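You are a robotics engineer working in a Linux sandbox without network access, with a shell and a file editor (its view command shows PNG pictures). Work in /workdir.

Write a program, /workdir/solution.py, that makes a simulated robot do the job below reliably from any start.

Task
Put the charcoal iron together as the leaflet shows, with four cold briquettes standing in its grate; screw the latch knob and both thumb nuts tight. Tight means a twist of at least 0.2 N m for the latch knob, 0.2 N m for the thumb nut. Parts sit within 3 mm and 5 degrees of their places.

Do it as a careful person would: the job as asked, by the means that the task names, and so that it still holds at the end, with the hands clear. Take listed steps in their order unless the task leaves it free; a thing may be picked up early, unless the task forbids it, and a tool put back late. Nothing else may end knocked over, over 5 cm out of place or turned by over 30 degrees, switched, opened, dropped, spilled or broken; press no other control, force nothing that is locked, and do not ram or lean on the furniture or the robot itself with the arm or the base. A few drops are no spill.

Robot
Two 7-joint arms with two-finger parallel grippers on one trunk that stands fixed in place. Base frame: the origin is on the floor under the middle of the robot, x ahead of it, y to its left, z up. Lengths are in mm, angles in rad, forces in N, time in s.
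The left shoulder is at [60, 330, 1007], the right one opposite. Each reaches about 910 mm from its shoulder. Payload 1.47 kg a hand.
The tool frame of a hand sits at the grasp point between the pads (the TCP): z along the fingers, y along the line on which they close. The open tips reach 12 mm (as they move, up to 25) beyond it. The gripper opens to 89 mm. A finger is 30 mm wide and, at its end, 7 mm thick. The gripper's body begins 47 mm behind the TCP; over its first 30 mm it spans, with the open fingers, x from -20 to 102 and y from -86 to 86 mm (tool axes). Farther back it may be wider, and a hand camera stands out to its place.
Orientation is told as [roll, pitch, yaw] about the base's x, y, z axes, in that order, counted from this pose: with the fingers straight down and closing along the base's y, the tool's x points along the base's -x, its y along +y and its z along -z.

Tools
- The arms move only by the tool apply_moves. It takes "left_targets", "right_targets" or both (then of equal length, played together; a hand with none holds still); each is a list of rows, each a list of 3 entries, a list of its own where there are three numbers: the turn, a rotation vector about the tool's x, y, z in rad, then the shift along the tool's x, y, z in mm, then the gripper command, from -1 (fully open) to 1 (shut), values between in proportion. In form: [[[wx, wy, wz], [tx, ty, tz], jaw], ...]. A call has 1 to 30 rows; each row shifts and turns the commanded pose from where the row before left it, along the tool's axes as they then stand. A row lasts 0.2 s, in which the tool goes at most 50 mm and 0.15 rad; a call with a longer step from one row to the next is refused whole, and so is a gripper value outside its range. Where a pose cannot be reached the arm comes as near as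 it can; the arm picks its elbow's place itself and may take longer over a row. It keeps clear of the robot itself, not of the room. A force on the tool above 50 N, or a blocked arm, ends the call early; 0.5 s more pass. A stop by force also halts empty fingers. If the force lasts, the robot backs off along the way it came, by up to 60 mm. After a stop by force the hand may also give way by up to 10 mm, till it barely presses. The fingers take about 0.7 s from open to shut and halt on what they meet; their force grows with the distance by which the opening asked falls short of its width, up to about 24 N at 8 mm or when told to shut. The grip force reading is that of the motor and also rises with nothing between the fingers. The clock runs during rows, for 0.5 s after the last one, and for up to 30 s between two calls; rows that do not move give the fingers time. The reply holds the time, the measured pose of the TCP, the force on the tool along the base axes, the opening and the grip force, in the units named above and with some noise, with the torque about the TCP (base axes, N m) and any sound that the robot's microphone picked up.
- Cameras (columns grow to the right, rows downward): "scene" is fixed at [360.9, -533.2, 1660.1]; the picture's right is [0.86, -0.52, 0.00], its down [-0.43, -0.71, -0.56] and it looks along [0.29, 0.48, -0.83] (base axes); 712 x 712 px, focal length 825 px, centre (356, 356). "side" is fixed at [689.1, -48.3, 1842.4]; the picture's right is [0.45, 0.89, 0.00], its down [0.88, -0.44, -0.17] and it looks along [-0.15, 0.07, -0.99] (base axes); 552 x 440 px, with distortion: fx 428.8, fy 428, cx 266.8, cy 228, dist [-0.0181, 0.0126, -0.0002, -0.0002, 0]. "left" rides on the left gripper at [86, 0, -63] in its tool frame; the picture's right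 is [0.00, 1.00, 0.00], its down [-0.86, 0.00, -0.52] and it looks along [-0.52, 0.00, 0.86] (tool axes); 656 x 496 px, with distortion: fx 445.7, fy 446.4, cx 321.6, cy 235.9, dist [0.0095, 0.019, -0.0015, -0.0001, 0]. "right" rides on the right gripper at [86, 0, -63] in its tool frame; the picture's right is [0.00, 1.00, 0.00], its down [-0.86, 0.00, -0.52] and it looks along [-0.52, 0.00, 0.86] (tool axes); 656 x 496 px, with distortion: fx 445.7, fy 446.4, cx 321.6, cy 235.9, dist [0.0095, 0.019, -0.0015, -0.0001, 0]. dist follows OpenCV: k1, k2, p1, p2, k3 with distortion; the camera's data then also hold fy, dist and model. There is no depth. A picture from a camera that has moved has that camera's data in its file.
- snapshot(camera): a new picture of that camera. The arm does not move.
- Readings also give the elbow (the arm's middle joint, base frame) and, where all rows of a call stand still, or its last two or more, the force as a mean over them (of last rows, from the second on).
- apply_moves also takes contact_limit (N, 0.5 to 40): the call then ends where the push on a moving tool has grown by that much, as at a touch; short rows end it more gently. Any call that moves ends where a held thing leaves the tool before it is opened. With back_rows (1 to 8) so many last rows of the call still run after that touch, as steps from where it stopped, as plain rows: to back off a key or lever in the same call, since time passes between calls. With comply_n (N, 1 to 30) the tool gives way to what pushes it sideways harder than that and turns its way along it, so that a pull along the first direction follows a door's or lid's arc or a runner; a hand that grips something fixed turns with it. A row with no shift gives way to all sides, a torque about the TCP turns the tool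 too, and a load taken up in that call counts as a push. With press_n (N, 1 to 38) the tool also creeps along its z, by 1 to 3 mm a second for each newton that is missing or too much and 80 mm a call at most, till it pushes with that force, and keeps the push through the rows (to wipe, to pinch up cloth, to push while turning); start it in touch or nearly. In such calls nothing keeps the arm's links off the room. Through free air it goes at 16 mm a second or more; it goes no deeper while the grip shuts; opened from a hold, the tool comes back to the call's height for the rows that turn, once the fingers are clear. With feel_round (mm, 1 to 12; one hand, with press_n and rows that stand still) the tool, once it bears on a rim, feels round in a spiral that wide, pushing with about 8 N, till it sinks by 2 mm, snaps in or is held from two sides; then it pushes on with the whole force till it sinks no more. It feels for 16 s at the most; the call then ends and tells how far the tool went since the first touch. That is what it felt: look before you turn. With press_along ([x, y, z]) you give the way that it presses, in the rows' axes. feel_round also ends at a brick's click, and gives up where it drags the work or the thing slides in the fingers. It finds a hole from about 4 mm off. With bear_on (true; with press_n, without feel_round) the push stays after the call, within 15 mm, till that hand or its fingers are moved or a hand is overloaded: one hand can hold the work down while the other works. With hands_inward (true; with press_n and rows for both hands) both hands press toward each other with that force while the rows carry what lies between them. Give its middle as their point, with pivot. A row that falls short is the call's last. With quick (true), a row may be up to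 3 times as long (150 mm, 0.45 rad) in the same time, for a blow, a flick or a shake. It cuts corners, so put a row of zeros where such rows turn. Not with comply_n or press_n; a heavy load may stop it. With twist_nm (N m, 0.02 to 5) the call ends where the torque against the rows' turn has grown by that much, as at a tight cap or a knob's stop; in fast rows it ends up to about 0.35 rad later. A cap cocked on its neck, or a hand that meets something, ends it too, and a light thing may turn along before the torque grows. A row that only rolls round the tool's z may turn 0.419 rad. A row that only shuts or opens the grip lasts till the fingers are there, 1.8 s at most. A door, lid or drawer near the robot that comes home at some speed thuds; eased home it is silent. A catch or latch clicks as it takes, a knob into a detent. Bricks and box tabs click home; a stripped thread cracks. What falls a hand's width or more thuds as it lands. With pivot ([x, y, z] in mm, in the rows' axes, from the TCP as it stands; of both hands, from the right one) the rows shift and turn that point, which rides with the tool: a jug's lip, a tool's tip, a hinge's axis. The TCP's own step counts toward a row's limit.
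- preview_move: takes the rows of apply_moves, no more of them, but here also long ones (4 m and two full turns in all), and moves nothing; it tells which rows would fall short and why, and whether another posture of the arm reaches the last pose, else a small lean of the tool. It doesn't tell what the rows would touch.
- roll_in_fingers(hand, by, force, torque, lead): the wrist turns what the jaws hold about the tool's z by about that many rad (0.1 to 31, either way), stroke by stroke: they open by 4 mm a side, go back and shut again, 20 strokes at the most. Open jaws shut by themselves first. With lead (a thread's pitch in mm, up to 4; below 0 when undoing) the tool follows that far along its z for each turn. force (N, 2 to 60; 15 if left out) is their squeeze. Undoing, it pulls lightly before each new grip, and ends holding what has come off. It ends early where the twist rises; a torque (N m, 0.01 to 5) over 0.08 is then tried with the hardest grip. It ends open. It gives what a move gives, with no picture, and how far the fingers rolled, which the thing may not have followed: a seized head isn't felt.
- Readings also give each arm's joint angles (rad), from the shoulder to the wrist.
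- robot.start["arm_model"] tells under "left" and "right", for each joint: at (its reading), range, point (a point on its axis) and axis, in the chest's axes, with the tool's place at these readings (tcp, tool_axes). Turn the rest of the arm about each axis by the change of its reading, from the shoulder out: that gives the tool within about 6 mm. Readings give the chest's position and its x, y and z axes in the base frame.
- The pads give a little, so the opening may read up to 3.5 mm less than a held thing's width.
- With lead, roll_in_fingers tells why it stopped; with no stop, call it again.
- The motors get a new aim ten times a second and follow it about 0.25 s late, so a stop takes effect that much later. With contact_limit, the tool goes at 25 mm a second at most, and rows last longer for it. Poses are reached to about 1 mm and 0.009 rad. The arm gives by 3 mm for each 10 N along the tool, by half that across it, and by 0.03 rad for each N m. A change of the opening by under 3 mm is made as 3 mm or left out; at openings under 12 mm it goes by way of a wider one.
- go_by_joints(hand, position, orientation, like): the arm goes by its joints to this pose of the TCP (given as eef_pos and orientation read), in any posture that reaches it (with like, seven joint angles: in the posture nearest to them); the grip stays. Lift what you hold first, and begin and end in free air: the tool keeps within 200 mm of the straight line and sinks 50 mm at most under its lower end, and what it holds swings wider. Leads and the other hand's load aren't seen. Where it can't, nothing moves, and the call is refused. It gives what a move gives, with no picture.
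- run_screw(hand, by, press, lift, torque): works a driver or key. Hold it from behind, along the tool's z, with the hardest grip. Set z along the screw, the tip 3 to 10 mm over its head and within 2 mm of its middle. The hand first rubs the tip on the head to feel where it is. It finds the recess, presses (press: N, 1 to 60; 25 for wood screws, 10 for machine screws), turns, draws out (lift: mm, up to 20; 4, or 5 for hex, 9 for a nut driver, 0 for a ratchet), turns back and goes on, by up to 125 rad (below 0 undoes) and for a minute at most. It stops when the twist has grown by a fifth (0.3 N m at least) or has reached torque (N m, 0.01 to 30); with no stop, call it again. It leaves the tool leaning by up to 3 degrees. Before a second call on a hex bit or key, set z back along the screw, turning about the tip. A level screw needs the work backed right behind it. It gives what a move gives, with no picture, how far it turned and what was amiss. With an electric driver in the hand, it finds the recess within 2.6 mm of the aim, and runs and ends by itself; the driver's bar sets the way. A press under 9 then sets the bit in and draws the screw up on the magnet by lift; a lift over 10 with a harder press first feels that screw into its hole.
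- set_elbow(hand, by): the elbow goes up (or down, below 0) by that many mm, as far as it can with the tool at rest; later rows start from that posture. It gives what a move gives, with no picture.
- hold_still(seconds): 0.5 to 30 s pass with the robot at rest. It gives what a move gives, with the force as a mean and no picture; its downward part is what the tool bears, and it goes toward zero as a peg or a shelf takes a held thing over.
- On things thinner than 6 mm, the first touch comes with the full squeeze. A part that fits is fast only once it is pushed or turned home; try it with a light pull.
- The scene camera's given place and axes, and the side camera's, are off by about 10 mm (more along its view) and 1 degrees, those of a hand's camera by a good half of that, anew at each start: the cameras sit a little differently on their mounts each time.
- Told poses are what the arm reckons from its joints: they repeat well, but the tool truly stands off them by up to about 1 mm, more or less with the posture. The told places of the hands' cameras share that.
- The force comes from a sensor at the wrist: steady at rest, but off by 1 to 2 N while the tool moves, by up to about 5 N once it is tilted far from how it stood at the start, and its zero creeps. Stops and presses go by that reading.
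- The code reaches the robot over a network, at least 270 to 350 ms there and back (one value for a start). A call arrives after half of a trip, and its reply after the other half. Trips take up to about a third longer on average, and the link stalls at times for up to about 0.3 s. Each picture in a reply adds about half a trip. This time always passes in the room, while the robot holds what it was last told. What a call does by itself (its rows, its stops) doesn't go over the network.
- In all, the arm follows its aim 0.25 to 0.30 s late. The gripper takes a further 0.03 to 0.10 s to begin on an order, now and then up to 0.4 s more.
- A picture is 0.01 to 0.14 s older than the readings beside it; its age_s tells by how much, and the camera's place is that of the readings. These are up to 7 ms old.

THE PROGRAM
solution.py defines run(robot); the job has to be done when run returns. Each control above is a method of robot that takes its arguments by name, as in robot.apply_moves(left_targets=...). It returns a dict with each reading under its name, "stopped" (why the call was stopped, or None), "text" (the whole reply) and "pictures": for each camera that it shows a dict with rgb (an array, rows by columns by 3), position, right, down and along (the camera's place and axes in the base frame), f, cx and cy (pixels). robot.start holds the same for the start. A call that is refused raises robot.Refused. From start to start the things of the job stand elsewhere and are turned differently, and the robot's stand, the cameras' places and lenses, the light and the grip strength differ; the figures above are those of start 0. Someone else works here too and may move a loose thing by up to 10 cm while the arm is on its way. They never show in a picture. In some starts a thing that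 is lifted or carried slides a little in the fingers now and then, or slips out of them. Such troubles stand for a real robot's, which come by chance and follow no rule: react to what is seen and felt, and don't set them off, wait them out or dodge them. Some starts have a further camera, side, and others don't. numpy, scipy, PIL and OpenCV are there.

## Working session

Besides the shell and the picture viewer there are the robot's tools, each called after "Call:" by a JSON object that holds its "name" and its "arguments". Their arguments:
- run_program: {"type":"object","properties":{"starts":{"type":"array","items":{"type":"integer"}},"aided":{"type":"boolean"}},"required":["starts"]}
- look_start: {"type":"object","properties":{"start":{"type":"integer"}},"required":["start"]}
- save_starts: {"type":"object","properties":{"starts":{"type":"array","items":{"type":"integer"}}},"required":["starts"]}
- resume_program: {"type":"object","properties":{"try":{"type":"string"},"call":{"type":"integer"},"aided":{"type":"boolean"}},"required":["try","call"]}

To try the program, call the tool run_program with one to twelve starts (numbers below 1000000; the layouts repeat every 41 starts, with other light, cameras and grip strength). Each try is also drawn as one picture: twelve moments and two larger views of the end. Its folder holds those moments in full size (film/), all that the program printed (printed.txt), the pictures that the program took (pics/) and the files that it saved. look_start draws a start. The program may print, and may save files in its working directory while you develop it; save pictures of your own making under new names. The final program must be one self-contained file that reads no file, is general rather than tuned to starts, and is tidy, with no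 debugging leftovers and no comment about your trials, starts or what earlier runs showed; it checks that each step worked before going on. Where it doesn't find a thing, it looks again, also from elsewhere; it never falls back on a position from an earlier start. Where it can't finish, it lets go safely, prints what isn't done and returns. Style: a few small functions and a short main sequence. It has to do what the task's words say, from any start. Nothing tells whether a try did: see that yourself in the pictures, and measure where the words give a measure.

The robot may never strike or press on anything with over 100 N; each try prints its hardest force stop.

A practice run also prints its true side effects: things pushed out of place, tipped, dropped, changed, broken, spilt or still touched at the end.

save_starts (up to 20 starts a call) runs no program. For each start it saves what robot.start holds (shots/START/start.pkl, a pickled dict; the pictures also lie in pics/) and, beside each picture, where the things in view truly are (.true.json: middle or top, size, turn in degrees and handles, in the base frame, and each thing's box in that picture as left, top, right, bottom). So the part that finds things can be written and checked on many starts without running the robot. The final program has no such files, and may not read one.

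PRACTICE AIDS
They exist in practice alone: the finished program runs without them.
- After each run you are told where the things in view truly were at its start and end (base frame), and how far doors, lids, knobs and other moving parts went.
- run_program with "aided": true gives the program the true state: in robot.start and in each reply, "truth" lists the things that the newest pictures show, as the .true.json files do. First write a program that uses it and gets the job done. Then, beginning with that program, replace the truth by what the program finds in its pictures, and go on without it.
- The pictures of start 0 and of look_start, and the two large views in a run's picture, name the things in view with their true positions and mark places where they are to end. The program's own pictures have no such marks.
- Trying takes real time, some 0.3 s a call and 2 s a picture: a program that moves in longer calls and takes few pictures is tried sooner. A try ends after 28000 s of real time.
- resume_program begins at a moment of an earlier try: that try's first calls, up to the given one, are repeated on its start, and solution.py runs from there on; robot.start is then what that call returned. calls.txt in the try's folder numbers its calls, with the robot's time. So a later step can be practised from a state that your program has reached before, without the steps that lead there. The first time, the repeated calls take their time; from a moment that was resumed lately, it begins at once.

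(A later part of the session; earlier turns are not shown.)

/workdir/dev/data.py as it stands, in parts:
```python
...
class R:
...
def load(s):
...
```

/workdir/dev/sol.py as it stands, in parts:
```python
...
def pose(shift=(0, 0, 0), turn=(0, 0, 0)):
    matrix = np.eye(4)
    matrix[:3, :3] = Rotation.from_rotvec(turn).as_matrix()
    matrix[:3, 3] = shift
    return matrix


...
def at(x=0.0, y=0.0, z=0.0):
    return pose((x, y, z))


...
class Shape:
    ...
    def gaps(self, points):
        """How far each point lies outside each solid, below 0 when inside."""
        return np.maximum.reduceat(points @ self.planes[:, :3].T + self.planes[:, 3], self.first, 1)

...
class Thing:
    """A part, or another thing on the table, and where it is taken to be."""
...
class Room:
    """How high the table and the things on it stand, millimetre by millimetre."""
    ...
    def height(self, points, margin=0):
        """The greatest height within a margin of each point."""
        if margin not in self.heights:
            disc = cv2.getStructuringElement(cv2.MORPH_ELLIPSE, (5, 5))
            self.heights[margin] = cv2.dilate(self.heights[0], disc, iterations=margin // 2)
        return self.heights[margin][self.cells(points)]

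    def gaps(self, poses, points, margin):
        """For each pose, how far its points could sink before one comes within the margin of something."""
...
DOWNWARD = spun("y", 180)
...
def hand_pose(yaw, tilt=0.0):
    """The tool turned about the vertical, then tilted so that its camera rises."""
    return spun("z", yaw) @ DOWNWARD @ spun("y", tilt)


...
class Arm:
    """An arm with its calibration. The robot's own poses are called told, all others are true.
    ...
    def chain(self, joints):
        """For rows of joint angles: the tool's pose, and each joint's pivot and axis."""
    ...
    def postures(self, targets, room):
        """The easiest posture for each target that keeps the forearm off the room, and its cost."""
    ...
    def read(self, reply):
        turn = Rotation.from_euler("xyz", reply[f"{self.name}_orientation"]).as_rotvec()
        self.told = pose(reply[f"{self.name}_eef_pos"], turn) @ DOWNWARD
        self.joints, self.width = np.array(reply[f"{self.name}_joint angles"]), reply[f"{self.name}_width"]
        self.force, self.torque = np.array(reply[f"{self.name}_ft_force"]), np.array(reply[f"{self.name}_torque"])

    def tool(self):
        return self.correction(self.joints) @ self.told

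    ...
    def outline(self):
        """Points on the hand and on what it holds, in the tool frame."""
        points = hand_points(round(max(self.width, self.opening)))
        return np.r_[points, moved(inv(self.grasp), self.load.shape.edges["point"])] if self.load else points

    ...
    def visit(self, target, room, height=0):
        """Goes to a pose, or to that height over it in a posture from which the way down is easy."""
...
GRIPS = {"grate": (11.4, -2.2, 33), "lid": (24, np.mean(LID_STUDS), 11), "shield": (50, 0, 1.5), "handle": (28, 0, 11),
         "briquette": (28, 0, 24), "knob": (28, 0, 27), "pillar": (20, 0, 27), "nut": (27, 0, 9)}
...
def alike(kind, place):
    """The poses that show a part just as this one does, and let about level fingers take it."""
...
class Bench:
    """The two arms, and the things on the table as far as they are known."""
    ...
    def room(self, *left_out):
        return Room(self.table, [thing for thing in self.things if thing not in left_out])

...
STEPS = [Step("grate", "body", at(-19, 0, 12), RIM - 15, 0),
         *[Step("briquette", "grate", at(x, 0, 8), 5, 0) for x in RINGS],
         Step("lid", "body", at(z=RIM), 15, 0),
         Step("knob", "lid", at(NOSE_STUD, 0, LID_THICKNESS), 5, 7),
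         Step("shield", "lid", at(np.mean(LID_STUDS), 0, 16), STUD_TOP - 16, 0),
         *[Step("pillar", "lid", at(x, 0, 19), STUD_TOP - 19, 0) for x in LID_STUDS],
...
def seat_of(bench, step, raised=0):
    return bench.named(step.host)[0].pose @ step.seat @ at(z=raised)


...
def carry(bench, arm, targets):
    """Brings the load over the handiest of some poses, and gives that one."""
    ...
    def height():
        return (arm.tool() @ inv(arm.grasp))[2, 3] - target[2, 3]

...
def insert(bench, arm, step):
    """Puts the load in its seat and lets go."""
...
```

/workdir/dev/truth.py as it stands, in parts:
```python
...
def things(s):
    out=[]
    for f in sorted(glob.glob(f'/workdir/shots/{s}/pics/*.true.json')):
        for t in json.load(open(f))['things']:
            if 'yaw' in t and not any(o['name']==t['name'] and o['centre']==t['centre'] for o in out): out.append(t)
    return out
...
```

```bash
cd /workdir/dev; grep -n -e "55 N" ../runs/032_start131/log.txt | cut -c1-60; N=$(grep -m1 "55 N" ../runs/032_start131/log.txt | sed -E 's/^\[([0-9]+).*/\1/'); awk -v a=$((N-14)) -v b=$((N+22)) '{n=substr($1,2)+0; if (n>=a && n<=b) print}' ../runs/032_start131/log.txt | grep -v '\. snap' | sed -E 's/ +/ /g' | cut -c1-150
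```

```text
1126:[928 1693s]   . go_by l 0  p [735.   86.6 942.8] w 27.6
1127:[928 1693s]  ! SETBACK carry the left arm did not arriv
1128:[928 1693s] ! SETBACK insert the left arm did not arriv
[914 1669s] . go_by r 0 p [ 537.7 -312.5 1103.3] w 88.8 F [-0.6 0.4 0.5] Tz -0.01 G 0.0 
[915 1672s] . go_by r 0 p [ 299.7 -479.3 1089.7] w 88.8 F [-1. 0.2 0.5] Tz -0.01 G 0.0 
[916 1674s] . apply l 2 p [ 299.7 479.7 1090.6] w 37.9 F [ 0.1 -0.6 0.1] Tz -0.02 G 0.0 
[917 1676s] . go_by l 0 p [720.7 234.2 830. ] w 37.9 F [ 0.3 -0.3 -0.1] Tz -0.02 G 0.0 
[919 1678s] = refit nut q0.66 moved [-0.7 0.1 -0. ] est[711.1 235.1 764.4] lean90.0 err[-0.9 0.1 -1.6] tilt90
[920 1679s] . apply l 1 p [720.7 235.4 821.5] w 37.9 F [-0.1 -0.1 0.2] Tz -0.02 G 0.1 
[921 1682s] . apply l 9 {'contact_limit': 6} p [720.7 235.3 780.6] w 37.9 F [ 0.6 -0.3 -0.2] Tz -0.02 G 0.1 
[922 1684s] . apply l 2 p [720.6 235.4 780.8] w 27.6 F [ 0.3 -0.1 0. ] Tz -0.02 G 27.8 
[923 1685s] . apply l 5 p [720.5 235.3 830.5] w 27.6 F [-0.1 -0.7 -0.7] Tz -0.01 G 28.3 
[923 1685s] > check_load 
[925 1687s] < check_load slid[ 0.2 -0.1 0.2 0. 0.4 -0.1] q0.60 est[710.7 235.1 814.7] lean90.5 err[-1.3 -0.9 -1.3] tilt90
[925 1687s] > insert 
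[925 1687s] > carry 
[926 1689s] . go_by l 0 p [719.4 236. 920.3] w 27.6 F [ 0. -0.8 -0.6] Tz -0.02 G 28.3 
[927 1691s] . go_by l 0 p [740. 53. 951.8] w 27.6 F [ 0.6 -1.2 1.7] Tz 0.18 G 28.1 
[928 1693s] . go_by l 0 p [735. 86.6 942.8] w 27.6 F [ 2.1 -0.2 6.9] Tz 0.16 G 28.1 STOP stopped (left hand): the force on the tool passed its limit a
[928 1693s] ! SETBACK carry the left arm did not arrive: stopped (left hand): the force on the tool passed its limit at 55 N (the readings are from af
[928 1693s] ! SETBACK insert the left arm did not arrive: stopped (left hand): the force on the tool passed its limit at 55 N (the readings are from a
[928 1693s] ==== STEP 12 nut try 2 real 2232
[928 1693s] > recover 
[929 1695s] . apply l 5 p [735. 87.8 988.8] w 27.6 F [ 0.3 -1.3 2.6] Tz 0.27 G 28.3 
[929 1695s] > unload 
[929 1695s] > set_down 
[929 1695s] > carry 
[930 1698s] . go_by l 0 p [ 734.5 86.6 1147.6] w 27.6 F [ 0.5 -1.2 2.3] Tz 0.26 G 28.0 
[931 1700s] . go_by l 0 p [482.9 -10.1 988.6] w 27.6 F [ 0.3 0.2 -0.2] Tz -0.02 G 28.1 
[932 1703s] . go_by l 0 p [483.3 -9.3 830.4] w 27.6 F [ 0.2 -0.1 -0.7] Tz -0.02 G 27.4 
[932 1703s] > check_load 
[934 1704s] ? ELSEWHERE grate [621.0, 31.0, 787.0] 0 -80.0 13
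[934 1704s] ? ELSEWHERE briquette [628.0, -1.0, 792.0] 0 148.0 19
[934 1704s] ? ELSEWHERE briquette [633.0, -37.0, 792.0] 0 -166.0 24
[934 1704s] ? ELSEWHERE briquette [616.0, 69.0, 792.0] 0 -148.0 12
[934 1704s] ? ELSEWHERE briquette [609.0, 105.0, 792.0] 0 120.0 14
[934 1704s] ? ELSEWHERE lid [623.0, 13.0, 871.0] 0 -80.0 16
[934 1704s] ? ELSEWHERE shield [617.0, 42.0, 839.0] 0 -80.0 12
[934 1704s] ? ELSEWHERE pillar [628.0, -21.0, 863.0] 0 -124.0 19
[934 1704s] ? ELSEWHERE pillar [606.0, 107.0, 863.0] 0 -28.0 14
[934 1704s] ? ELSEWHERE handle [618.0, 42.0, 897.0] 180 100.0 13
[934 1704s] ? ELSEWHERE knob [639.0, -74.0, 851.0] 0 -3.0 28
[934 1704s] ? ELSEWHERE body [624.0, 14.0, 794.0] 0 -80.0 15
[934 1704s] < check_load slid[ 0. -0.1 -0. -0. 0.1 -0.2] q0.70 est[474.5 -5.2 814.6] lean90.0 err[-1.5 -0.2 -1.4] tilt89
[935 1706s] . apply l 3 p [483.7 -9.3 786.6] w 27.6 F [ 0.1 -0.1 -0.3] Tz -0.02 G 27.4 
[936 1708s] . apply l 4 {'contact_limit': 3} p [483.9 -9.3 780.6] w 27.6 F [ 0.3 -0.2 0.3] Tz -0.02 G 27.7 STOP stopped in row 4 (left hand): the forc
[936 1708s] > release 
[937 1709s] . apply l 2 p [483.9 -9.4 780.6] w 34.8 F [ 0.5 -0.2 0.3] Tz -0.02 G 0.0 
[938 1711s] . apply l 5 p [483.8 -9.4 830.9] w 34.8 F [ 0.3 -0.2 -0.3] Tz -0.02 G 0.0 
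[939 1713s] . apply l 2 p [483.8 -9.4 830.6] w 88.3 F [ 0.3 -0.3 0. ] Tz -0.02 G 0.0 
[940 1715s] . go_by l 0 p [486.1 -11.6 912.3] w 88.3 F [ 0.2 -0.7 0.3] Tz 0.01 G 0.1 
[942 1717s] ? ELSEWHERE nut [607.0, 107.0, 922.0] 0 -43.0 13
[943 1720s] . go_by l 0 p [477.6 -8.9 909.1] w 88.3 F [ 0.2 -0.1 0. ] Tz -0.03 G 0.1 
[944 1722s] . go_by l 0 p [465.1 -10.7 912.6] w 88.3 F [ 0.2 -0.3 -0.2] Tz -0.04 G 0.2 
[946 1723s] = refit nut q0.71 moved [-0.3 -2.2 0.3] est[474.7 -7.4 764.9] lean90.3 err[-0.3 -0.4 -1.1] tilt90
[946 1723s] > check_iron 
[947 1726s] . go_by l 0 p [ 357.6 80. 1002.4] w 88.3 F [ 0.3 -0.2 0. ] Tz -0.04 G 0.0 
[948 1728s] . go_by l 0 p [ 468.7 62.1 1086.5] w 88.3 F [ 0.1 -0.1 -0.3] Tz -0.04 G 0.1 
[949 1730s] . go_by l 0 p [585.7 -14.1 998.4] w 88.3 F [ 0.5 -0.1 -0.3] Tz -0.04 G 0.1 
```

```bash
cd /workdir/dev; ./lg 032_start137 456 690 150 | grep -v -e '\] \. ' -e '> recover' -e 'check_iron' -e 'refit lid' | head -50
```

```text
[456 918s] = candidates shield [(0.77, '[ 561.6 -306.6 759.6]', 14)]
[463 930s] > pick shield right cost51.9 w49 at[ 561.6 -306.6 759.6] lean14 grasp[14. -3.9 16.9] tilt0
[469 943s] = refit shield q0.70 moved [-0.7 -0.6 -0. ] est[ 560.9 -307.2 759.5] lean13.4 err[-1.1 0.8 -0.5] tilt15 dyaw-0.0
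[473 952s] ! SETBACK pick the shield is not rightly between the fingers
[473 952s] ==== STEP 7 shield try 2 real 1303
[481 968s] ? ELSEWHERE shield [576.0, -322.0, 753.0] 0 -140.0 22
[485 974s] > pick shield right cost55.5 w49 at[ 560.9 -307.2 759.5] lean13 grasp[13.9 -3.7 17.1] tilt0
[491 986s] = refit shield q0.51 moved [ 13.3 -15.7 -0. ] est[ 574.1 -322.8 759.5] lean9.0 err[-1.9 -0.8 6.5] tilt0 dyaw-0.1
[491 986s] ! SETBACK pick the shield has moved
[491 986s] ==== STEP 7 shield try 3 real 1342
[501 1002s] > review 
[501 1002s] > tour 
[583 1126s] = refit handle q0.75 moved [ 0. -0.1 0.4] est[ 688.1 -326.7 763.2] lean0.8 err[0.1 1.3 0.2] tilt0 dyaw0.2
[583 1126s] = refit pillar q0.68 moved [0.1 0. 0.4] est[521.6 24.2 774.8] lean0.2 err[-0.4 1.2 0.8] tilt0
[583 1126s] = refit pillar q0.59 moved [0.2 0.1 0.8] est[386.7 47. 763.2] lean0.2 err[-0.3 1. 1.2] tilt0
[583 1126s] = refit nut q0.75 moved [ 0.1 -0. 0.3] est[ 401.7 -250.2 759.3] lean0.1 err[-0.3 0.8 0.3] tilt0
[583 1126s] = refit nut q0.56 moved [0. 0. 0.1] est[ 742.8 -158.4 747. ] lean0.1 err[-0.2 1.6 0. ] tilt0
[583 1126s] = refit shield q0.60 moved [ 1.9 1.6 -4. ] est[ 576. -321.2 755.5] lean5.8 err[0. 0.8 2.5] tilt0 dyaw-0.3
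[583 1126s] > pick shield right cost8.2 w50 at[ 574.1 -322.8 759.5] lean9 grasp[-7. 0. 23.6] tilt-0
[588 1136s] = refit shield q0.12 moved [-1.5 -2.9 -0.2] est[ 572.6 -325.7 759.3] lean10.9 err[-3.4 -3.7 6.3] tilt0 dyaw-0.2
[588 1136s] > search 
[602 1159s] = candidates shield [(0.83, '[ 576.3 -320.8 753.4]', 0)]
[602 1159s] ! SETBACK pick the shield is not where it was
[602 1159s] ==== STEP 7 shield try 4 real 1499
[610 1173s] > pick shield right cost12.0 w50 at[ 576.3 -320.8 753.4] lean0 grasp[14. 0. 23.6] tilt-0
[616 1183s] = refit shield q0.85 moved [ 0. -0.2 -0. ] est[ 576.4 -321. 753.4] lean0.0 err[0.4 1. 0.4] tilt0 dyaw-0.1
[621 1196s] > check_load 
[623 1197s] < check_load slid[0.5 0. 0.3 0. 0.1 0.1] q0.64 est[ 576.3 -321.2 839.2] lean0.1 err[0.3 0.8 0.2] tilt0 dyaw0.1
[623 1197s] > insert 
[623 1197s] > carry 
[624 1200s] ! SETBACK carry the shield slipped out
[624 1200s] ! SETBACK insert the shield slipped out
[624 1200s] ==== STEP 7 shield try 5 real 1548
[625 1202s] > search 
[637 1223s] = candidates shield [(0.84, '[ 553.1 -317.1 753.4]', 0)]
[644 1234s] > pick shield right cost13.4 w50 at[ 553.1 -317.1 753.4] lean0 grasp[28. 0. 23.6] tilt-0
[650 1243s] = refit shield q0.72 moved [-0.4 -0.4 -0.1] est[ 552.7 -317.5 753.4] lean0.0 err[-0.3 0.5 0.4] tilt0 dyaw0.3
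[654 1251s] ! SETBACK pick the shield is not rightly between the fingers
[654 1251s] ==== STEP 7 shield try 6 real 1601
[662 1264s] ? ELSEWHERE shield [497.0, -396.0, 753.0] 0 -171.0 96
[666 1271s] > pick shield right cost15.4 w50 at[ 552.7 -317.5 753.4] lean0 grasp[-21. 0. 23.6] tilt-0
[672 1282s] = refit shield q0.03 moved [-12.6 -17.8 -0. ] est[ 540.1 -335.3 753.4] lean0.0 err[43.1 60.7 0.4] tilt0 dyaw1.0
[672 1282s] > search 
[685 1304s] = candidates shield [(0.83, '[ 497.1 -394.9 753.5]', 0)]
[685 1304s] ! SETBACK pick the shield is not where it was
[685 1304s] GIVE UP shield the shield is not where it was
[685 1304s] > clear_hands 
```

```bash
cd /workdir/dev; ./lg 032_start137 616 624 150 | grep '\] \. '; ./lg 032_start137 650 656 150 | grep '\] \. '; ./lg 032_start137 469 474 150 | grep '\] \. '; sed -n '926,929p' ../runs/032_start131/calls.txt | cut -c1-400; ./lg 032_start131 905 916 200 | grep pick; ls ../runs/032_start131/film; cat data.py
```

```text
[617 1185s] . r 1 p [ 565.1 -330.4 848.4] w 60.9 F [0.6 1. 0.6] Tz -0.02 G 0.0 
[618 1189s] . r 16 cl6 p [ 564.9 -330.7 772.9] w 60.5 F [0.9 1.2 0.9] Tz -0.01 G 0.1 
[619 1191s] . r 6 cl3 p [ 565.3 -330.8 770.3] w 60.9 F [0.6 1.2 1.1] Tz -0.02 G 0.0 STOP row 6 the force on the tool changed
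[620 1193s] . r 2 p [ 565.6 -330.5 772.4] w 50.0 F [1.9 0.7 3.4] Tz 0.03 G 26.1 
[621 1196s] . r 8 p [ 565.9 -330.5 858.2] w 50.0 F [ 0.6 0.8 -1.1] Tz -0.01 G 25.5 
[651 1245s] . r 1 p [ 524.1 -323.1 812.9] w 61.5 F [0.5 1. 0.8] Tz -0.02 G 0.0 
[652 1247s] . r 9 cl6 p [ 524.3 -322.9 772.6] w 61.5 F [0.6 0.9 0.6] Tz -0.02 G 0.1 
[653 1249s] . r 6 cl3 p [ 524.4 -323.5 770.5] w 61.5 F [0.5 0.9 0.8] Tz -0.01 G 0.1 STOP row 6 the force on the tool changed
[654 1251s] . r 2 p [ 524.9 -322.7 773.8] w 0.0 F [-1.5 1.4 8.9] Tz -0.01 G 19.5 
[655 1254s] . r 2 p [ 524.9 -322.9 774.7] w 10.9 F [ 0.8 -0.1 2.6] Tz -0.01 G 0.1 
[656 1256s] . r 5 p [ 524.5 -323.1 819.9] w 10.9 F [0.7 0.9 0.3] Tz -0.02 G 0.1 
[470 945s] . r 1 p [ 547.9 -314.8 849.3] w 56.4 F [0.4 0.9 0.1] Tz -0.01 G 0.0 
[471 949s] . r 16 cl6 p [ 548.4 -315.9 771.9] w 56.4 F [0.3 1.1 0.1] Tz -0.01 G 0.1 
[472 950s] . r 6 cl3 p [ 548.8 -315.9 771.9] w 56.4 F [0.2 0.8 0.3] Tz 0.0 G 0.1 STOP row 3 the force on the tool changed
[473 952s] . r 2 p [ 549.6 -315.2 776.8] w 0.0 F [0.1 0.4 0.8] Tz 0.0 G 20.5 STOP row 1 the held thing left the tool; the commanded pose is now the me
[474 954s] . r 2 p [ 549.6 -314.6 777.4] w 10.9 F [0. 1.2 1.6] Tz -0.01 G 0.2 
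926 1700.5 s go_by_joints
927 1702.8 s go_by_joints
928 1704.1 s hold_still
929 1704.4 s snapshot
[913 1665s] > pick nut left cost9.2 w27 at[711.8 235.1 764.4] lean90 grasp[15.1 0. 16. ] tilt90
00_0s.png
01_51s.png
02_97s.png
03_173s.png
04_287s.png
05_449s.png
06_704s.png
07_914s.png
08_1146s.png
09_1344s.png
10_1665s.png
11_2018s.png
"offline survey data"
import pickle,cv2,sys,glob,numpy as np
sys.path.insert(0,'/workdir/dev')
from sol import *
class R:
    class Refused(Exception): pass
SETS={int(f.split('start')[1].split('/')[0]):f for f in sorted(glob.glob('/workdir/runs/01[78]_start*/survey.pkl'))}
KIND={'fire grate':'grate','charcoal briquette':'briquette','iron lid':'lid','heat shield':'shield','handle pillar':'pillar','wooden handle':'handle','latch knob':'knob','thumb nut':'nut','charcoal iron':'body','iron parts board':'board','iron leaflet':'leaflet'}
def load(s):
    d=pickle.load(open(SETS[s],'rb'));r=R();r.start=d['start']
    arms={n:Arm(r,n) for n in('left','right')};views=[]
    for p in d['pics']:
        a=arms[p['name']];a.joints,a.width=p['joints'],p['width'];pic=dict(p['pic']);pic['rgb']=cv2.imdecode(pic['rgb'],1)
        v=View(a,pic);v.rgb=cv2.undistort(pic['rgb'],np.c_[np.r_[np.diag(v.focal),[[0,0]]],[*v.centre,1]],np.array(pic['dist'],float));v.truth=p['truth'];views.append(v)
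    T=[]
    for tr in [v.truth for v in views[::-1]]+[d['start']['truth']]:
        for t in (tr if isinstance(tr,list) else tr['things']):
            if t['name'] in KIND and not any(o['name']==t['name'] and norm(np.subtract(o['centre'],t['centre']))<15 for o in T): T.append(t)
    for t in T: t['kind']=KIND[t['name']]
    return arms,views,T
def draw(v,things,scale=1,img=None,col=(255,0,255)):
    im=cv2.resize(v.rgb if img is None else img,None,fx=scale,fy=scale,interpolation=cv2.INTER_CUBIC)
    for t in things:
        c,p,n,l=v.contours(t.shape,t.pose,[])
        for q in v.project(p): cv2.circle(im,tuple(np.round(((q+.5)*scale-.5)*16).astype(int).tolist()),int(8*max(1,scale/2)),col,-1,cv2.LINE_AA,4)
    return im
def true_pose(t):
    k=t['kind'];sh=SHAPES[k];c=np.array(t['centre'],float)
    if k=='board': return at(*c)@spun('z',t['yaw'])
    if k=='grate': return at(*c)@spun('z',t['yaw'])@at(0,0,-23)
    return at(*c)@spun('z',t['yaw'])@spun('x',t['tilt'])@at(*-sh.middle)
def big(T): return [Thing(t['kind'],true_pose(t)) for t in T if t['kind'] in('board','body','lid','grate','shield','handle')]
np.set_printoptions(precision=2,suppress=True,linewidth=200)
def loadcal(s):
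    arms,views,T=load(s);c,th=pickle.load(open(f'/tmp/cal{s}.pkl','rb'))
    for a,x in zip(arms.values(),c): a.calibration=x
    for v in views: v.update()
    return arms,views,T,[Thing(*x) for x in th]
def crop(v,t,size=480,margin=12,others=()):
    px=v.project(moved(inv(v.pose)@t.pose,t.shape.corners));lo=px.min(0)-margin;hi=px.max(0)+margin
    sc=size/(hi-lo).max();M=np.array([[sc,0,-lo[0]*sc],[0,sc,-lo[1]*sc]])
    im=cv2.warpAffine(v.rgb,M,(size,size),flags=cv2.INTER_CUBIC);im=(255*(im/255.)**.7).astype(np.uint8)
    c,p,n,l=v.contours(t.shape,t.pose,screens_for(others,t))
    for q in v.project(p): cv2.circle(im,tuple(np.round((q-lo)*sc*16).astype(int).tolist()),14,(255,0,255),-1,cv2.LINE_AA,4)
    return im
def best_views(t,views,th,n):
    return sorted(views,key=lambda v:-v.contours(t.shape,t.pose,screens_for(th,t))[3].sum())[:n]
def zoom(v,P,mm=60,size=480,things=(),all=None):
    l=moved(inv(v.pose),np.array(P,float));q=v.project(l);r=mm/2*v.focal[0]/l[2];lo=q-r;sc=size/(2*r)
    im=cv2.warpAffine(v.rgb,np.array([[sc,0,-lo[0]*sc],[0,sc,-lo[1]*sc]]),(size,size),flags=cv2.INTER_CUBIC);im=(255*(im/255.)**.7).astype(np.uint8)
    for t in things:
        c,p,n,l=v.contours(t.shape,t.pose,screens_for(things if all is None else all,t))
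        for q in v.project(p): cv2.circle(im,tuple(np.round((q-lo)*sc*16).astype(int).tolist()),18,(255,0,255),-1,cv2.LINE_AA,4)
    return im
def loadall(s):
    arms,views,T=load(s);c,th=pickle.load(open(f'/tmp/all{s}.pkl','rb'))
    for a,x in zip(arms.values(),c): a.calibration=x
    for v in views: v.update()
    return arms,views,T,[Thing(*x) for x in th]
def runviews(run,want=lambda d:True):
    "views of a wrapped run, each with .d (its record), .things, .held"
    D=pickle.load(open(f'/workdir/runs/{run}/views.pkl','rb'));r=R();r.start=D['start']
    files=sorted((f for f in glob.glob(f'/workdir/runs/{run}/pics/*.png') if not f.split('/')[-1].startswith('000')),key=lambda f:int(f.split('/')[-1].split('_')[0]))
    files=files[len(files)-len(D['views']):]
    for k,(d,f) in enumerate(zip(D['views'],files)):
        d['k']=k
        if not want(d): continue
        a=Arm(r,d['name']);a.joints,a.width,a.calibration,a.cast=d['joints'],d['width'],d['cal'],d['cast']
        pic=dict(d['pic'],rgb=cv2.imread(f)[...,::-1].copy());v=View(a,pic);v.d=d;v.k=k
        v.rgb=cv2.undistort(pic['rgb'],np.c_[np.r_[np.diag(v.focal),[[0,0]]],[*v.centre,1]],np.array(pic['dist'],float))
        v.things=[Thing(*x) for x in d['things']];yield v
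def tru(v,kind,m):
    c=[t for t in v.d['truth'] if KIND.get(t['name'])==kind]
    return min(c,key=lambda t:norm(t['centre']-m)) if c else dict(centre=np.full(3,np.nan),tilt=np.nan,yaw=np.nan)

import re,os
def drops(*runs):
    "(run, call, kind, from) of the drops"
    for run in runs:
        if os.path.exists(f'/workdir/runs/{run}/views.pkl'):
            for l in open(f'/workdir/runs/{run}/log.txt'):
                m=re.match(r'\[(\d+) .*DROP (\w+) from \[(.*?)\]',l)
                if m: yield run,int(m[1]),m[2],np.array(m[3].split(),float)
def drop_views(run,n,count=3):
    D=pickle.load(open(f'/workdir/runs/{run}/views.pkl','rb'));k0=min(k for k,d in enumerate(D['views']) if d['n']>n)
    return list(runviews(run,lambda d:k0<=d['k']<k0+count))
def fallen(views,kind):
    "truth of the part of that kind that is none of the known things"
    for v in views:
        for t in v.d['truth']:
            if KIND.get(t['name'])==kind and all(norm(x.middle()-t['centre'])>9 for x in v.things if x.kind==kind): yield t
```

```bash
cd /workdir/dev; cat > c1.py <<'E'
"replay a carry offline: clearance of the arm's links along the way"
from data import *
run,n,k=sys.argv[1],int(sys.argv[2]),int(sys.argv[3])
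D=pickle.load(open(f'/workdir/runs/{run}/views.pkl','rb'));d=[v for v in D['views'] if v['n']==n][0]
r=R();r.start=D['start'];b=Bench(r);b.things=[Thing(*x) for x in d['things']];b.table=b.things[0].pose[2,3]-12
a=b.arms[d['name']=='right'];a.joints,a.width,a.calibration,a.opening=d['joints'],d['width'],d['cal'],0;a.told=a.chain(a.joints)[0][0]
kind,a.grasp=d['load'];a.load=Thing(kind,a.tool()@inv(a.grasp));a.span=GRIPS[kind][0];room=b.room()
def swing(j,told=None,longest=2):
    T,P,_=a.chain(np.linspace(a.joints,j,7));print('swing',a.joints,'->',j)
    for t,p in zip(T,P):
        f=np.linspace(p[3],p[4],8)
        print('  tcp',t[:3,3].round(),'z',t[:3,2].round(1),'x',t[:3,0].round(1),'gap',room.gaps(t,a.outline(),16).round(),'wrist',p[4].round(),p[6].round(),'fore',(f[:,2]-room.height(f,50)).min().round())
    a.joints=j
a.swing=swing
carry(b,a,alike(kind,seat_of(b,STEPS[k],7)))
E
python3 c1.py 032_start131 925 12; grep -A3 -m1 '^\[913 ' ../runs/032_start131/log.txt | cut -c1-100
```

```text
swing [ 0.13  0.83  0.02  1.22 -0.01  1.09  0.07] -> [ 0.14  0.76  0.    1.08 -0.    1.31  0.06]
  tcp [720. 236. 830.] z [-0. -0. -1.] x [ 1.  -0.1 -0. ] gap [51.] wrist [ 645.  247. 1077.] [720. 236. 980.] fore 326.0
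  tcp [721. 236. 845.] z [-0. -0. -1.] x [ 1.  -0.1 -0. ] gap [66.] wrist [ 646.  247. 1092.] [721. 236. 995.] fore 341.0
  tcp [722. 236. 860.] z [-0. -0. -1.] x [ 1.  -0.1 -0. ] gap [80.] wrist [ 647.  247. 1107.] [ 722.  236. 1010.] fore 356.0
  tcp [722. 236. 875.] z [-0. -0. -1.] x [ 1.  -0.1 -0. ] gap [95.] wrist [ 647.  247. 1122.] [ 722.  236. 1025.] fore 371.0
  tcp [722. 236. 890.] z [-0. -0. -1.] x [ 1.  -0.1 -0. ] gap [111.] wrist [ 647.  247. 1137.] [ 722.  236. 1040.] fore 386.0
  tcp [721. 236. 905.] z [-0. -0. -1.] x [ 1.  -0.1 -0. ] gap [126.] wrist [ 646.  247. 1152.] [ 721.  236. 1055.] fore 401.0
  tcp [720. 236. 920.] z [-0. -0. -1.] x [ 1.  -0.1 -0. ] gap [141.] wrist [ 645.  247. 1167.] [ 720.  236. 1070.] fore 416.0
swing [ 0.14  0.76  0.    1.08 -0.    1.31  0.06] -> [ 0.64  0.3  -0.    2.4   0.13 -1.13 -0.05]
  tcp [720. 236. 920.] z [-0. -0. -1.] x [ 1.  -0.1 -0. ] gap [141.] wrist [ 645.  247. 1167.] [ 720.  236. 1070.] fore 416.0
  tcp [749. 169. 916.] z [ 0.2 -0.1 -1. ] x [ 1.  -0.2  0.3] gap [135.] wrist [ 617.  203. 1135.] [ 712.  180. 1061.] fore 384.0
  tcp [757. 106. 927.] z [ 0.5 -0.2 -0.9] x [ 0.8 -0.2  0.5] gap [113.] wrist [ 577.  166. 1103.] [ 686.  132. 1057.] fore 278.0
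  tcp [740.  54. 951.] z [ 0.7 -0.3 -0.7] x [ 0.7 -0.2  0.7] gap [47.] wrist [ 528.  137. 1072.] [ 642.   95. 1057.] fore 247.0
  tcp [701.  17. 985.] z [ 0.8 -0.4 -0.5] x [ 0.5 -0.2  0.9] gap [45.] wrist [ 471.  120. 1043.] [ 583.   72. 1060.] fore 280.0
  tcp [ 640.   -2. 1026.] z [ 0.9 -0.4 -0.3] x [ 0.2 -0.1  1. ] gap [87.] wrist [ 409.  113. 1017.] [ 511.   65. 1065.] fore 266.0
  tcp [ 560.    1. 1070.] z [ 0.9 -0.5 -0. ] x [ 0. -0.  1.] gap [147.] wrist [344. 120. 994.] [ 430.   75. 1070.] fore 255.0
swing [ 0.64  0.3  -0.    2.4   0.13 -1.13 -0.05] -> [ 0.62  0.67  0.    2.16  0.11 -1.25 -0.04]
  tcp [ 560.    1. 1070.] z [ 0.9 -0.5 -0. ] x [ 0. -0.  1.] gap [147.] wrist [344. 120. 994.] [ 430.   75. 1070.] fore 255.0
  tcp [ 568.   -5. 1057.] z [ 0.9 -0.5 -0. ] x [ 0. -0.  1.] gap [134.] wrist [352. 114. 981.] [ 438.   69. 1057.] fore 242.0
  tcp [ 576.  -10. 1043.] z [ 0.9 -0.5 -0. ] x [ 0. -0.  1.] gap [113.] wrist [360. 109. 967.] [ 446.   64. 1043.] fore 228.0
  tcp [ 583.  -15. 1028.] z [ 0.9 -0.5 -0. ] x [ 0. -0.  1.] gap [93.] wrist [367. 104. 953.] [ 453.   59. 1028.] fore 214.0
  tcp [ 590.  -20. 1013.] z [ 0.9 -0.5 -0. ] x [ 0. -0.  1.] gap [78.] wrist [374. 100. 937.] [ 460.   55. 1013.] fore 198.0
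  tcp [596. -24. 997.] z [ 0.9 -0.5 -0. ] x [ 0. -0.  1.] gap [62.] wrist [380.  96. 921.] [466.  51. 997.] fore 182.0
  tcp [602. -27. 980.] z [ 0.9 -0.5 -0. ] x [ 0. -0.  1.] gap [45.] wrist [386.  93. 904.] [472.  48. 980.] fore 165.0
[913 1665s]  . snap right 191
[913 1665s]  = refit lid q0.62 moved [ 1.   0.2 -0.3] est[615.4   0.1 869.8] lean0.4 err[-0.6 -0.9 -
[913 1665s] > pick nut left cost9.2 w27 at[711.8 235.1 764.4] lean90 grasp[15.1  0.  16. ] tilt90
[914 1669s]  . go_by r 0  p [ 537.7 -312.5 1103.3] w 88.8 F [-0.6  0.4  0.5] Tz -0.01 G 0.0   
```

```bash
cd /workdir; sed -n '917,925p' runs/032_start131/calls.txt; cat > solution.py <<'E'
import sys
sys.path.insert(0, '/workdir/dev')
from data import *
def run(robot):
    D=pickle.load(open('/workdir/runs/032_start131/views.pkl','rb'));d=[v for v in D['views'] if v['n']==925][0]
    class P:
        start={**D['start'],**{k:v for k,v in robot.start.items() if k!='arm_model'}};Refused=robot.Refused
        def go_by_joints(s,**k):
            print('ASK',np.array(k['position']),np.array(k['like']))
            try: r=robot.go_by_joints(**k)
            except robot.Refused as e: print('REFUSED',e);raise
            print('GOT',r['time'],r['left_eef_pos'],r['left_joint angles'],r['left_elbow'],r['stopped'],[l for l in r['text'].split('\n') if l.split(':')[0].strip() not in r and l.strip()])
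            tr=robot.snapshot(camera='scene')['truth'];print([(t['centre'],t['yaw']) for t in (tr if isinstance(tr,list) else tr['things']) if t['name']=='charcoal iron'])
            return r
    b=Bench(P());b.things=[Thing(*x) for x in d['things']];b.table=b.things[0].pose[2,3]-12
    a=b.arms[0];a.calibration,a.opening=d['cal'],0
    kind,a.grasp=d['load'];a.load=Thing(kind,a.tool()@inv(a.grasp));a.span=GRIPS[kind][0]
    print(a.joints,a.told[:3,3])
    try: carry(b,a,alike(kind,seat_of(b,STEPS[12],7)))
    except Setback as e: print(e)
E
```

```text
917 1683.5 s apply_moves
918 1685.4 s apply_moves
919 1686.7 s hold_still
920 1687.1 s snapshot
921 1688.9 s go_by_joints
922 1691.3 s go_by_joints
923 1693.4 s go_by_joints
924 1695.3 s apply_moves
925 1698.0 s go_by_joints
```

Call:
{"name": "resume_program", "arguments": {"try": "032_start131", "call": 920, "aided": true}}

```text
start 131: the program ran to its end; ended at 1690 s after 2 calls; force stops 0; side effects: iron handle was dropped, not set down; handle nut was dropped, not set down; handle pillar was dropped, not set down; heat shield was dropped, not set down; handle nut was dropped, not set down; picture: runs/033_start131/film.png
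truly, at the start (base frame, mm): fire grate middle [546.0, 406.0, 775.0], turned 104.0 degrees; charcoal briquette middle [652.0, 201.0, 772.0], turned 34.0 degrees; charcoal briquette middle [742.0, 161.0, 772.0], turned -100.0 degrees; charcoal briquette middle [463.0, 30.0, 772.0], turned -38.0 degrees; charcoal briquette middle [506.0, 269.0, 772.0], turned 125.0 degrees; iron lid middle [535.0, -295.0, 801.0], turned -90.0 degrees; heat shield middle [655.0, -290.0, 762.0], turned -90.0 degrees; handle pillar middle [516.0, 187.0, 774.0], turned 34.0 degrees; handle pillar middle [747.0, 248.0, 774.0], turned -97.0 degrees; wooden handle middle [730.0, -290.0, 763.0], turned -90.0 degrees; latch knob middle [415.0, -221.0, 754.0], turned 45.0 degrees; thumb nut middle [561.0, 198.0, 759.0], turned -109.0 degrees; thumb nut middle [765.0, 88.0, 759.0], turned -23.0 degrees; charcoal iron middle [615.0, 2.0, 794.0], turned -90.0 degrees; iron parts board middle [610.0, 0.0, 752.0], turned -90.0 degrees
truly, at the end (base frame, mm): fire grate middle [616.0, 19.0, 787.0], turned -90.0 degrees; charcoal briquette middle [616.0, -15.0, 792.0], turned 138.0 degrees; charcoal briquette middle [616.0, -51.0, 792.0], turned -173.0 degrees; charcoal briquette middle [617.0, 57.0, 792.0], turned -158.0 degrees; charcoal briquette middle [617.0, 93.0, 792.0], turned 109.0 degrees; iron lid middle [616.0, 1.0, 871.0], turned -90.0 degrees; heat shield middle [492.0, -57.0, 753.0], turned -62.0 degrees; handle pillar middle [518.0, 40.0, 762.0], turned 4.0 degrees; handle pillar middle [616.0, 96.0, 860.0], turned -38.0 degrees; wooden handle middle [477.0, -40.0, 769.0], turned 109.0 degrees; latch knob middle [615.0, -88.0, 851.0], turned -14.0 degrees; thumb nut middle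 [615.0, 96.0, 922.0], turned -43.0 degrees; thumb nut middle [704.0, 49.0, 759.0], turned 24.0 degrees; charcoal iron middle [615.0, 2.0, 794.0], turned -90.0 degrees; iron parts board middle [610.0, 0.0, 752.0], turned -90.0 degrees; iron leaflet middle [933.0, 5.0, 873.0], turned -91.0 degrees
[ 0.14  0.83  0.    1.22 -0.    1.09  0.07] [720.5 235.1 830. ]
ASK [720.54 235.14 919.93] [ 0.14  0.76  0.    1.08 -0.    1.3   0.07]
GOT 1689.4 [721.0, 235.2, 920.1] [0.14, 0.761, 0.003, 1.079, -0.003, 1.297, 0.068] [298.1, 296.0, 1183.0] None []
[([615.0, 2.0, 794.0], -90.0)]
the nut slipped out
```

```bash
cd /workdir; sed -i 's/a.span=GRIPS\[kind\]\[0\]/a.span=GRIPS[kind][0];Arm.lost_load=lambda s:False/' solution.py
```

```text
(no output)
```

Call:
{"name": "resume_program", "arguments": {"try": "032_start131", "call": 920, "aided": true}}

```text
start 131: the program ran to its end; ended at 1701 s after 8 calls; force stops 0; side effects: iron handle was dropped, not set down; handle nut was dropped, not set down; handle pillar was dropped, not set down; heat shield was dropped, not set down; handle nut was dropped, not set down; picture: runs/034_start131/film.png
truly, at the start (base frame, mm): fire grate middle [546.0, 406.0, 775.0], turned 104.0 degrees; charcoal briquette middle [652.0, 201.0, 772.0], turned 34.0 degrees; charcoal briquette middle [742.0, 161.0, 772.0], turned -100.0 degrees; charcoal briquette middle [463.0, 30.0, 772.0], turned -38.0 degrees; charcoal briquette middle [506.0, 269.0, 772.0], turned 125.0 degrees; iron lid middle [535.0, -295.0, 801.0], turned -90.0 degrees; heat shield middle [655.0, -290.0, 762.0], turned -90.0 degrees; handle pillar middle [516.0, 187.0, 774.0], turned 34.0 degrees; handle pillar middle [747.0, 248.0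, 774.0], turned -97.0 degrees; wooden handle middle [730.0, -290.0, 763.0], turned -90.0 degrees; latch knob middle [415.0, -221.0, 754.0], turned 45.0 degrees; thumb nut middle [561.0, 198.0, 759.0], turned -109.0 degrees; thumb nut middle [765.0, 88.0, 759.0], turned -23.0 degrees; charcoal iron middle [615.0, 2.0, 794.0], turned -90.0 degrees; iron parts board middle [610.0, 0.0, 752.0], turned -90.0 degrees
truly, at the end (base frame, mm): iron lid middle [615.0, 1.0, 871.0], turned -90.0 degrees; heat shield middle [492.0, -57.0, 753.0], turned -62.0 degrees; handle pillar middle [518.0, 40.0, 762.0], turned 4.0 degrees; handle pillar middle [615.0, 96.0, 860.0], turned -38.0 degrees; wooden handle middle [477.0, -40.0, 769.0], turned 109.0 degrees; latch knob middle [615.0, -88.0, 851.0], turned -14.0 degrees; thumb nut middle [615.0, 97.0, 922.0], turned -43.0 degrees; thumb nut middle [704.0, 49.0, 759.0], turned 24.0 degrees; charcoal iron middle [615.0, 2.0, 794.0], turned -90.0 degrees; iron parts board middle [610.0, 0.0, 752.0], turned -90.0 degrees; iron leaflet middle [933.0, 5.0, 873.0], turned -91.0 degrees
[ 0.14  0.83  0.    1.22 -0.    1.09  0.07] [720.6 235.3 830.1]
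ASK [720.54 235.14 919.93] [ 0.14  0.76  0.    1.08 -0.    1.3   0.07]
GOT 1689.5 [720.3, 235.1, 920.0] [0.141, 0.759, 0.003, 1.082, -0.003, 1.297, 0.068] [297.1, 296.2, 1183.0] None []
[([615.0, 2.0, 794.0], -90.0)]
ASK [739.9   53.52 951.57] [0.39 0.53 0.   1.74 0.06 0.08 0.01]
GOT 1692.4 [739.4, 53.6, 951.2] [0.387, 0.531, 0.003, 1.742, 0.056, 0.082, 0.01] [239.1, 257.0, 1233.0] None []
[([615.0, 2.0, 794.0], -90.0)]
ASK [ 559.84    0.59 1069.98] [ 0.64  0.3  -0.    2.4   0.13 -1.13 -0.05]
GOT 1695.8 [559.4, 0.8, 1070.0] [1.745, 1.267, -1.634, 2.393, -0.176, -1.159, 1.377] [63.0, 45.8, 1097.9] None []
[([615.0, 2.0, 794.0], -90.0)]
ASK [603.02 -25.25 981.14] [ 0.62  0.67  0.    2.16  0.11 -1.25 -0.04]
GOT 1700.1 [603.2, -24.5, 980.8] [0.117, 0.777, 0.623, 2.149, 0.068, -1.285, -0.445] [290.9, 272.2, 1185.9] None []
[([615.0, 2.0, 794.0], -90.0)]
```

```bash
cd /workdir; cat > solution.py <<'E'
import sys
sys.path.insert(0, '/workdir/dev')
from data import *
def run(robot):
    D=pickle.load(open('/workdir/runs/032_start131/views.pkl','rb'))
    class P:
        start={**D['start'],**{k:v for k,v in robot.start.items() if k!='arm_model'}};Refused=robot.Refused
    a=Arm(P(),'left');print(a.low,a.high)
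    def go(j,label=''):
        j=np.array(j,float);told=a.chain(j)[0][0];ang=Rotation.from_matrix((told@DOWNWARD)[:3,:3]).as_euler('xyz')
        try: r=robot.go_by_joints(hand='left',position=told[:3,3].tolist(),orientation=ang.tolist(),like=j.tolist())
        except robot.Refused as e: print(label,j,'REFUSED',e);return
        a.read(r);d=np.abs(a.joints-j).max();print(label,j,'ok' if d<.05 else f'GOT {a.joints}',r['stopped'] or '')
    A=np.array([.39,.4,0,1.74,.06,.08,.01]);B=np.array([.64,.3,0,2.4,.13,-1.13,-.05]);C=np.array([.62,.67,0,2.16,.11,-1.25,-.04])
    go([.14,.6,0,1.08,0,1.3,.07]);go(A)
    for j in np.linspace(A,B,7)[1:]: go(j,'AB')
    for j in np.linspace(B,C,3)[1:]: go(j,'BC')
    for j7 in(.5,1.,1.6,2.4): go([.62,.4,0,2.16,.11,-1.25,j7],'j7')
    for j in([.3,.4,0,2.16,.11,-1.25,0],[0,.4,0,2.16,.11,-1.25,0],[0,.5,0,1.8,0,-1.25,0],[0,.5,0,1.8,0,-.8,0]): go(j,'x')
E
```

```text
(no output)
```

Call:
{"name": "resume_program", "arguments": {"try": "032_start131", "call": 920}}

```text
start 131: the program ran to its end; ended at 1719 s after 18 calls; force stops 0; side effects: iron handle was dropped, not set down; handle nut was dropped, not set down; handle pillar was dropped, not set down; heat shield was dropped, not set down; handle nut was dropped, not set down; picture: runs/035_start131/film.png
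truly, at the start (base frame, mm): fire grate middle [546.0, 406.0, 775.0], turned 104.0 degrees; charcoal briquette middle [652.0, 201.0, 772.0], turned 34.0 degrees; charcoal briquette middle [742.0, 161.0, 772.0], turned -100.0 degrees; charcoal briquette middle [463.0, 30.0, 772.0], turned -38.0 degrees; charcoal briquette middle [506.0, 269.0, 772.0], turned 125.0 degrees; iron lid middle [535.0, -295.0, 801.0], turned -90.0 degrees; heat shield middle [655.0, -290.0, 762.0], turned -90.0 degrees; handle pillar middle [516.0, 187.0, 774.0], turned 34.0 degrees; handle pillar middle [747.0, 248.0, 774.0], turned -97.0 degrees; wooden handle middle [730.0, -290.0, 763.0], turned -90.0 degrees; latch knob middle [415.0, -221.0, 754.0], turned 45.0 degrees; thumb nut middle [561.0, 198.0, 759.0], turned -109.0 degrees; thumb nut middle [765.0, 88.0, 759.0], turned -23.0 degrees; charcoal iron middle [615.0, 2.0, 794.0], turned -90.0 degrees; iron parts board middle [610.0, 0.0, 752.0], turned -90.0 degrees
truly, at the end (base frame, mm): iron lid middle [616.0, 1.0, 871.0], turned -90.0 degrees; heat shield middle [492.0, -57.0, 753.0], turned -62.0 degrees; handle pillar middle [518.0, 40.0, 762.0], turned 4.0 degrees; handle pillar middle [616.0, 96.0, 860.0], turned -38.0 degrees; wooden handle middle [477.0, -40.0, 769.0], turned 109.0 degrees; latch knob middle [615.0, -88.0, 851.0], turned -14.0 degrees; thumb nut middle [615.0, 96.0, 922.0], turned -43.0 degrees; thumb nut middle [704.0, 49.0, 759.0], turned 24.0 degrees
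[-3.05 -2.02 -3.05 -0.05 -3.05 -1.66 -3.05] [3.05 2.06 3.05 3.16 3.05 3.11 3.05]
 [0.14 0.6  0.   1.08 0.   1.3  0.07] ok 
 [0.39 0.4  0.   1.74 0.06 0.08 0.01] GOT [0.35 0.4  0.04 1.75 0.01 0.07 0.05] 
AB [ 0.43  0.38  0.    1.85  0.07 -0.12  0.  ] GOT [ 0.43  0.38 -0.01  1.85 -0.01 -0.12  0.08] 
AB [ 0.47  0.37  0.    1.96  0.08 -0.32 -0.01] GOT [ 0.51  0.37 -0.05  1.96  0.01 -0.32  0.07] 
AB [ 0.52  0.35  0.    2.07  0.1  -0.53 -0.02] ok 
AB [ 0.56  0.33  0.    2.18  0.11 -0.73 -0.03] ok 
AB [ 0.6   0.32  0.    2.29  0.12 -0.93 -0.04] ok 
AB [ 0.64  0.3   0.    2.4   0.13 -1.13 -0.05] ok 
BC [ 0.63  0.48  0.    2.28  0.12 -1.19 -0.04] ok 
BC [ 0.62  0.67  0.    2.16  0.11 -1.25 -0.04] ok 
j7 [ 0.62  0.4   0.    2.16  0.11 -1.25  0.5 ] ok 
j7 [ 0.62  0.4   0.    2.16  0.11 -1.25  1.  ] ok 
j7 [ 0.62  0.4   0.    2.16  0.11 -1.25  1.6 ] ok 
j7 [ 0.62  0.4   0.    2.16  0.11 -1.25  2.4 ] ok 
x [ 0.3   0.4   0.    2.16  0.11 -1.25  0.  ] ok 
x [ 0.    0.4   0.    2.16  0.11 -1.25  0.  ] ok 
x [ 0.    0.5   0.    1.8   0.   -1.25  0.  ] ok 
x [ 0.   0.5  0.   1.8  0.  -0.8  0. ] ok
```

```bash
cd /workdir; cat > solution.py <<'E'
import sys,os
sys.path.insert(0, '/workdir/dev')
from data import *
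def run(robot):
    s=int(os.getcwd().split('start')[1])//41;L=(2.0,1.0,0.55)[s]
    b=Bench(robot);b.table=740;room=Room(740,[]);a=b.arms[0]
    b.arms[1].visit(b.arms[1].rest,room);rng=np.random.default_rng(1);rec=[]
    W=np.array([1,1,1,1,1,1,1 if s==0 else L/2])
    def go(j):
        j0=a.joints;told=a.chain(j)[0][0];ang=Rotation.from_matrix((told@DOWNWARD)[:3,:3]).as_euler('xyz')
        try: r=robot.go_by_joints(hand='left',position=told[:3,3].tolist(),orientation=ang.tolist(),like=j.tolist())
        except robot.Refused as e: rec.append((j0,j,None,0));return
        a.read(r);rec.append((j0,j,a.joints,r['time']))
    n=0
    while n<70:
        t=at(rng.uniform(330,750),rng.uniform(-100,450),rng.uniform(1060,1130))@hand_pose(rng.uniform(0,360),rng.choice([0,0,15,-30,45,60,75,90,90]))
        j,c=a.postures(t[None],room)
        if np.isinf(c[0]): continue
        n+=1;j=j[0]
        for k in range(int(np.abs((j-a.joints)*W).max()/L)+1,0,-1): go(a.joints+(j-a.joints)/k)
    pickle.dump(dict(rec=rec,start={k:v for k,v in robot.start.items() if k!='pictures'}),open('rec.pkl','wb'))
E
```

```text
(no output)
```

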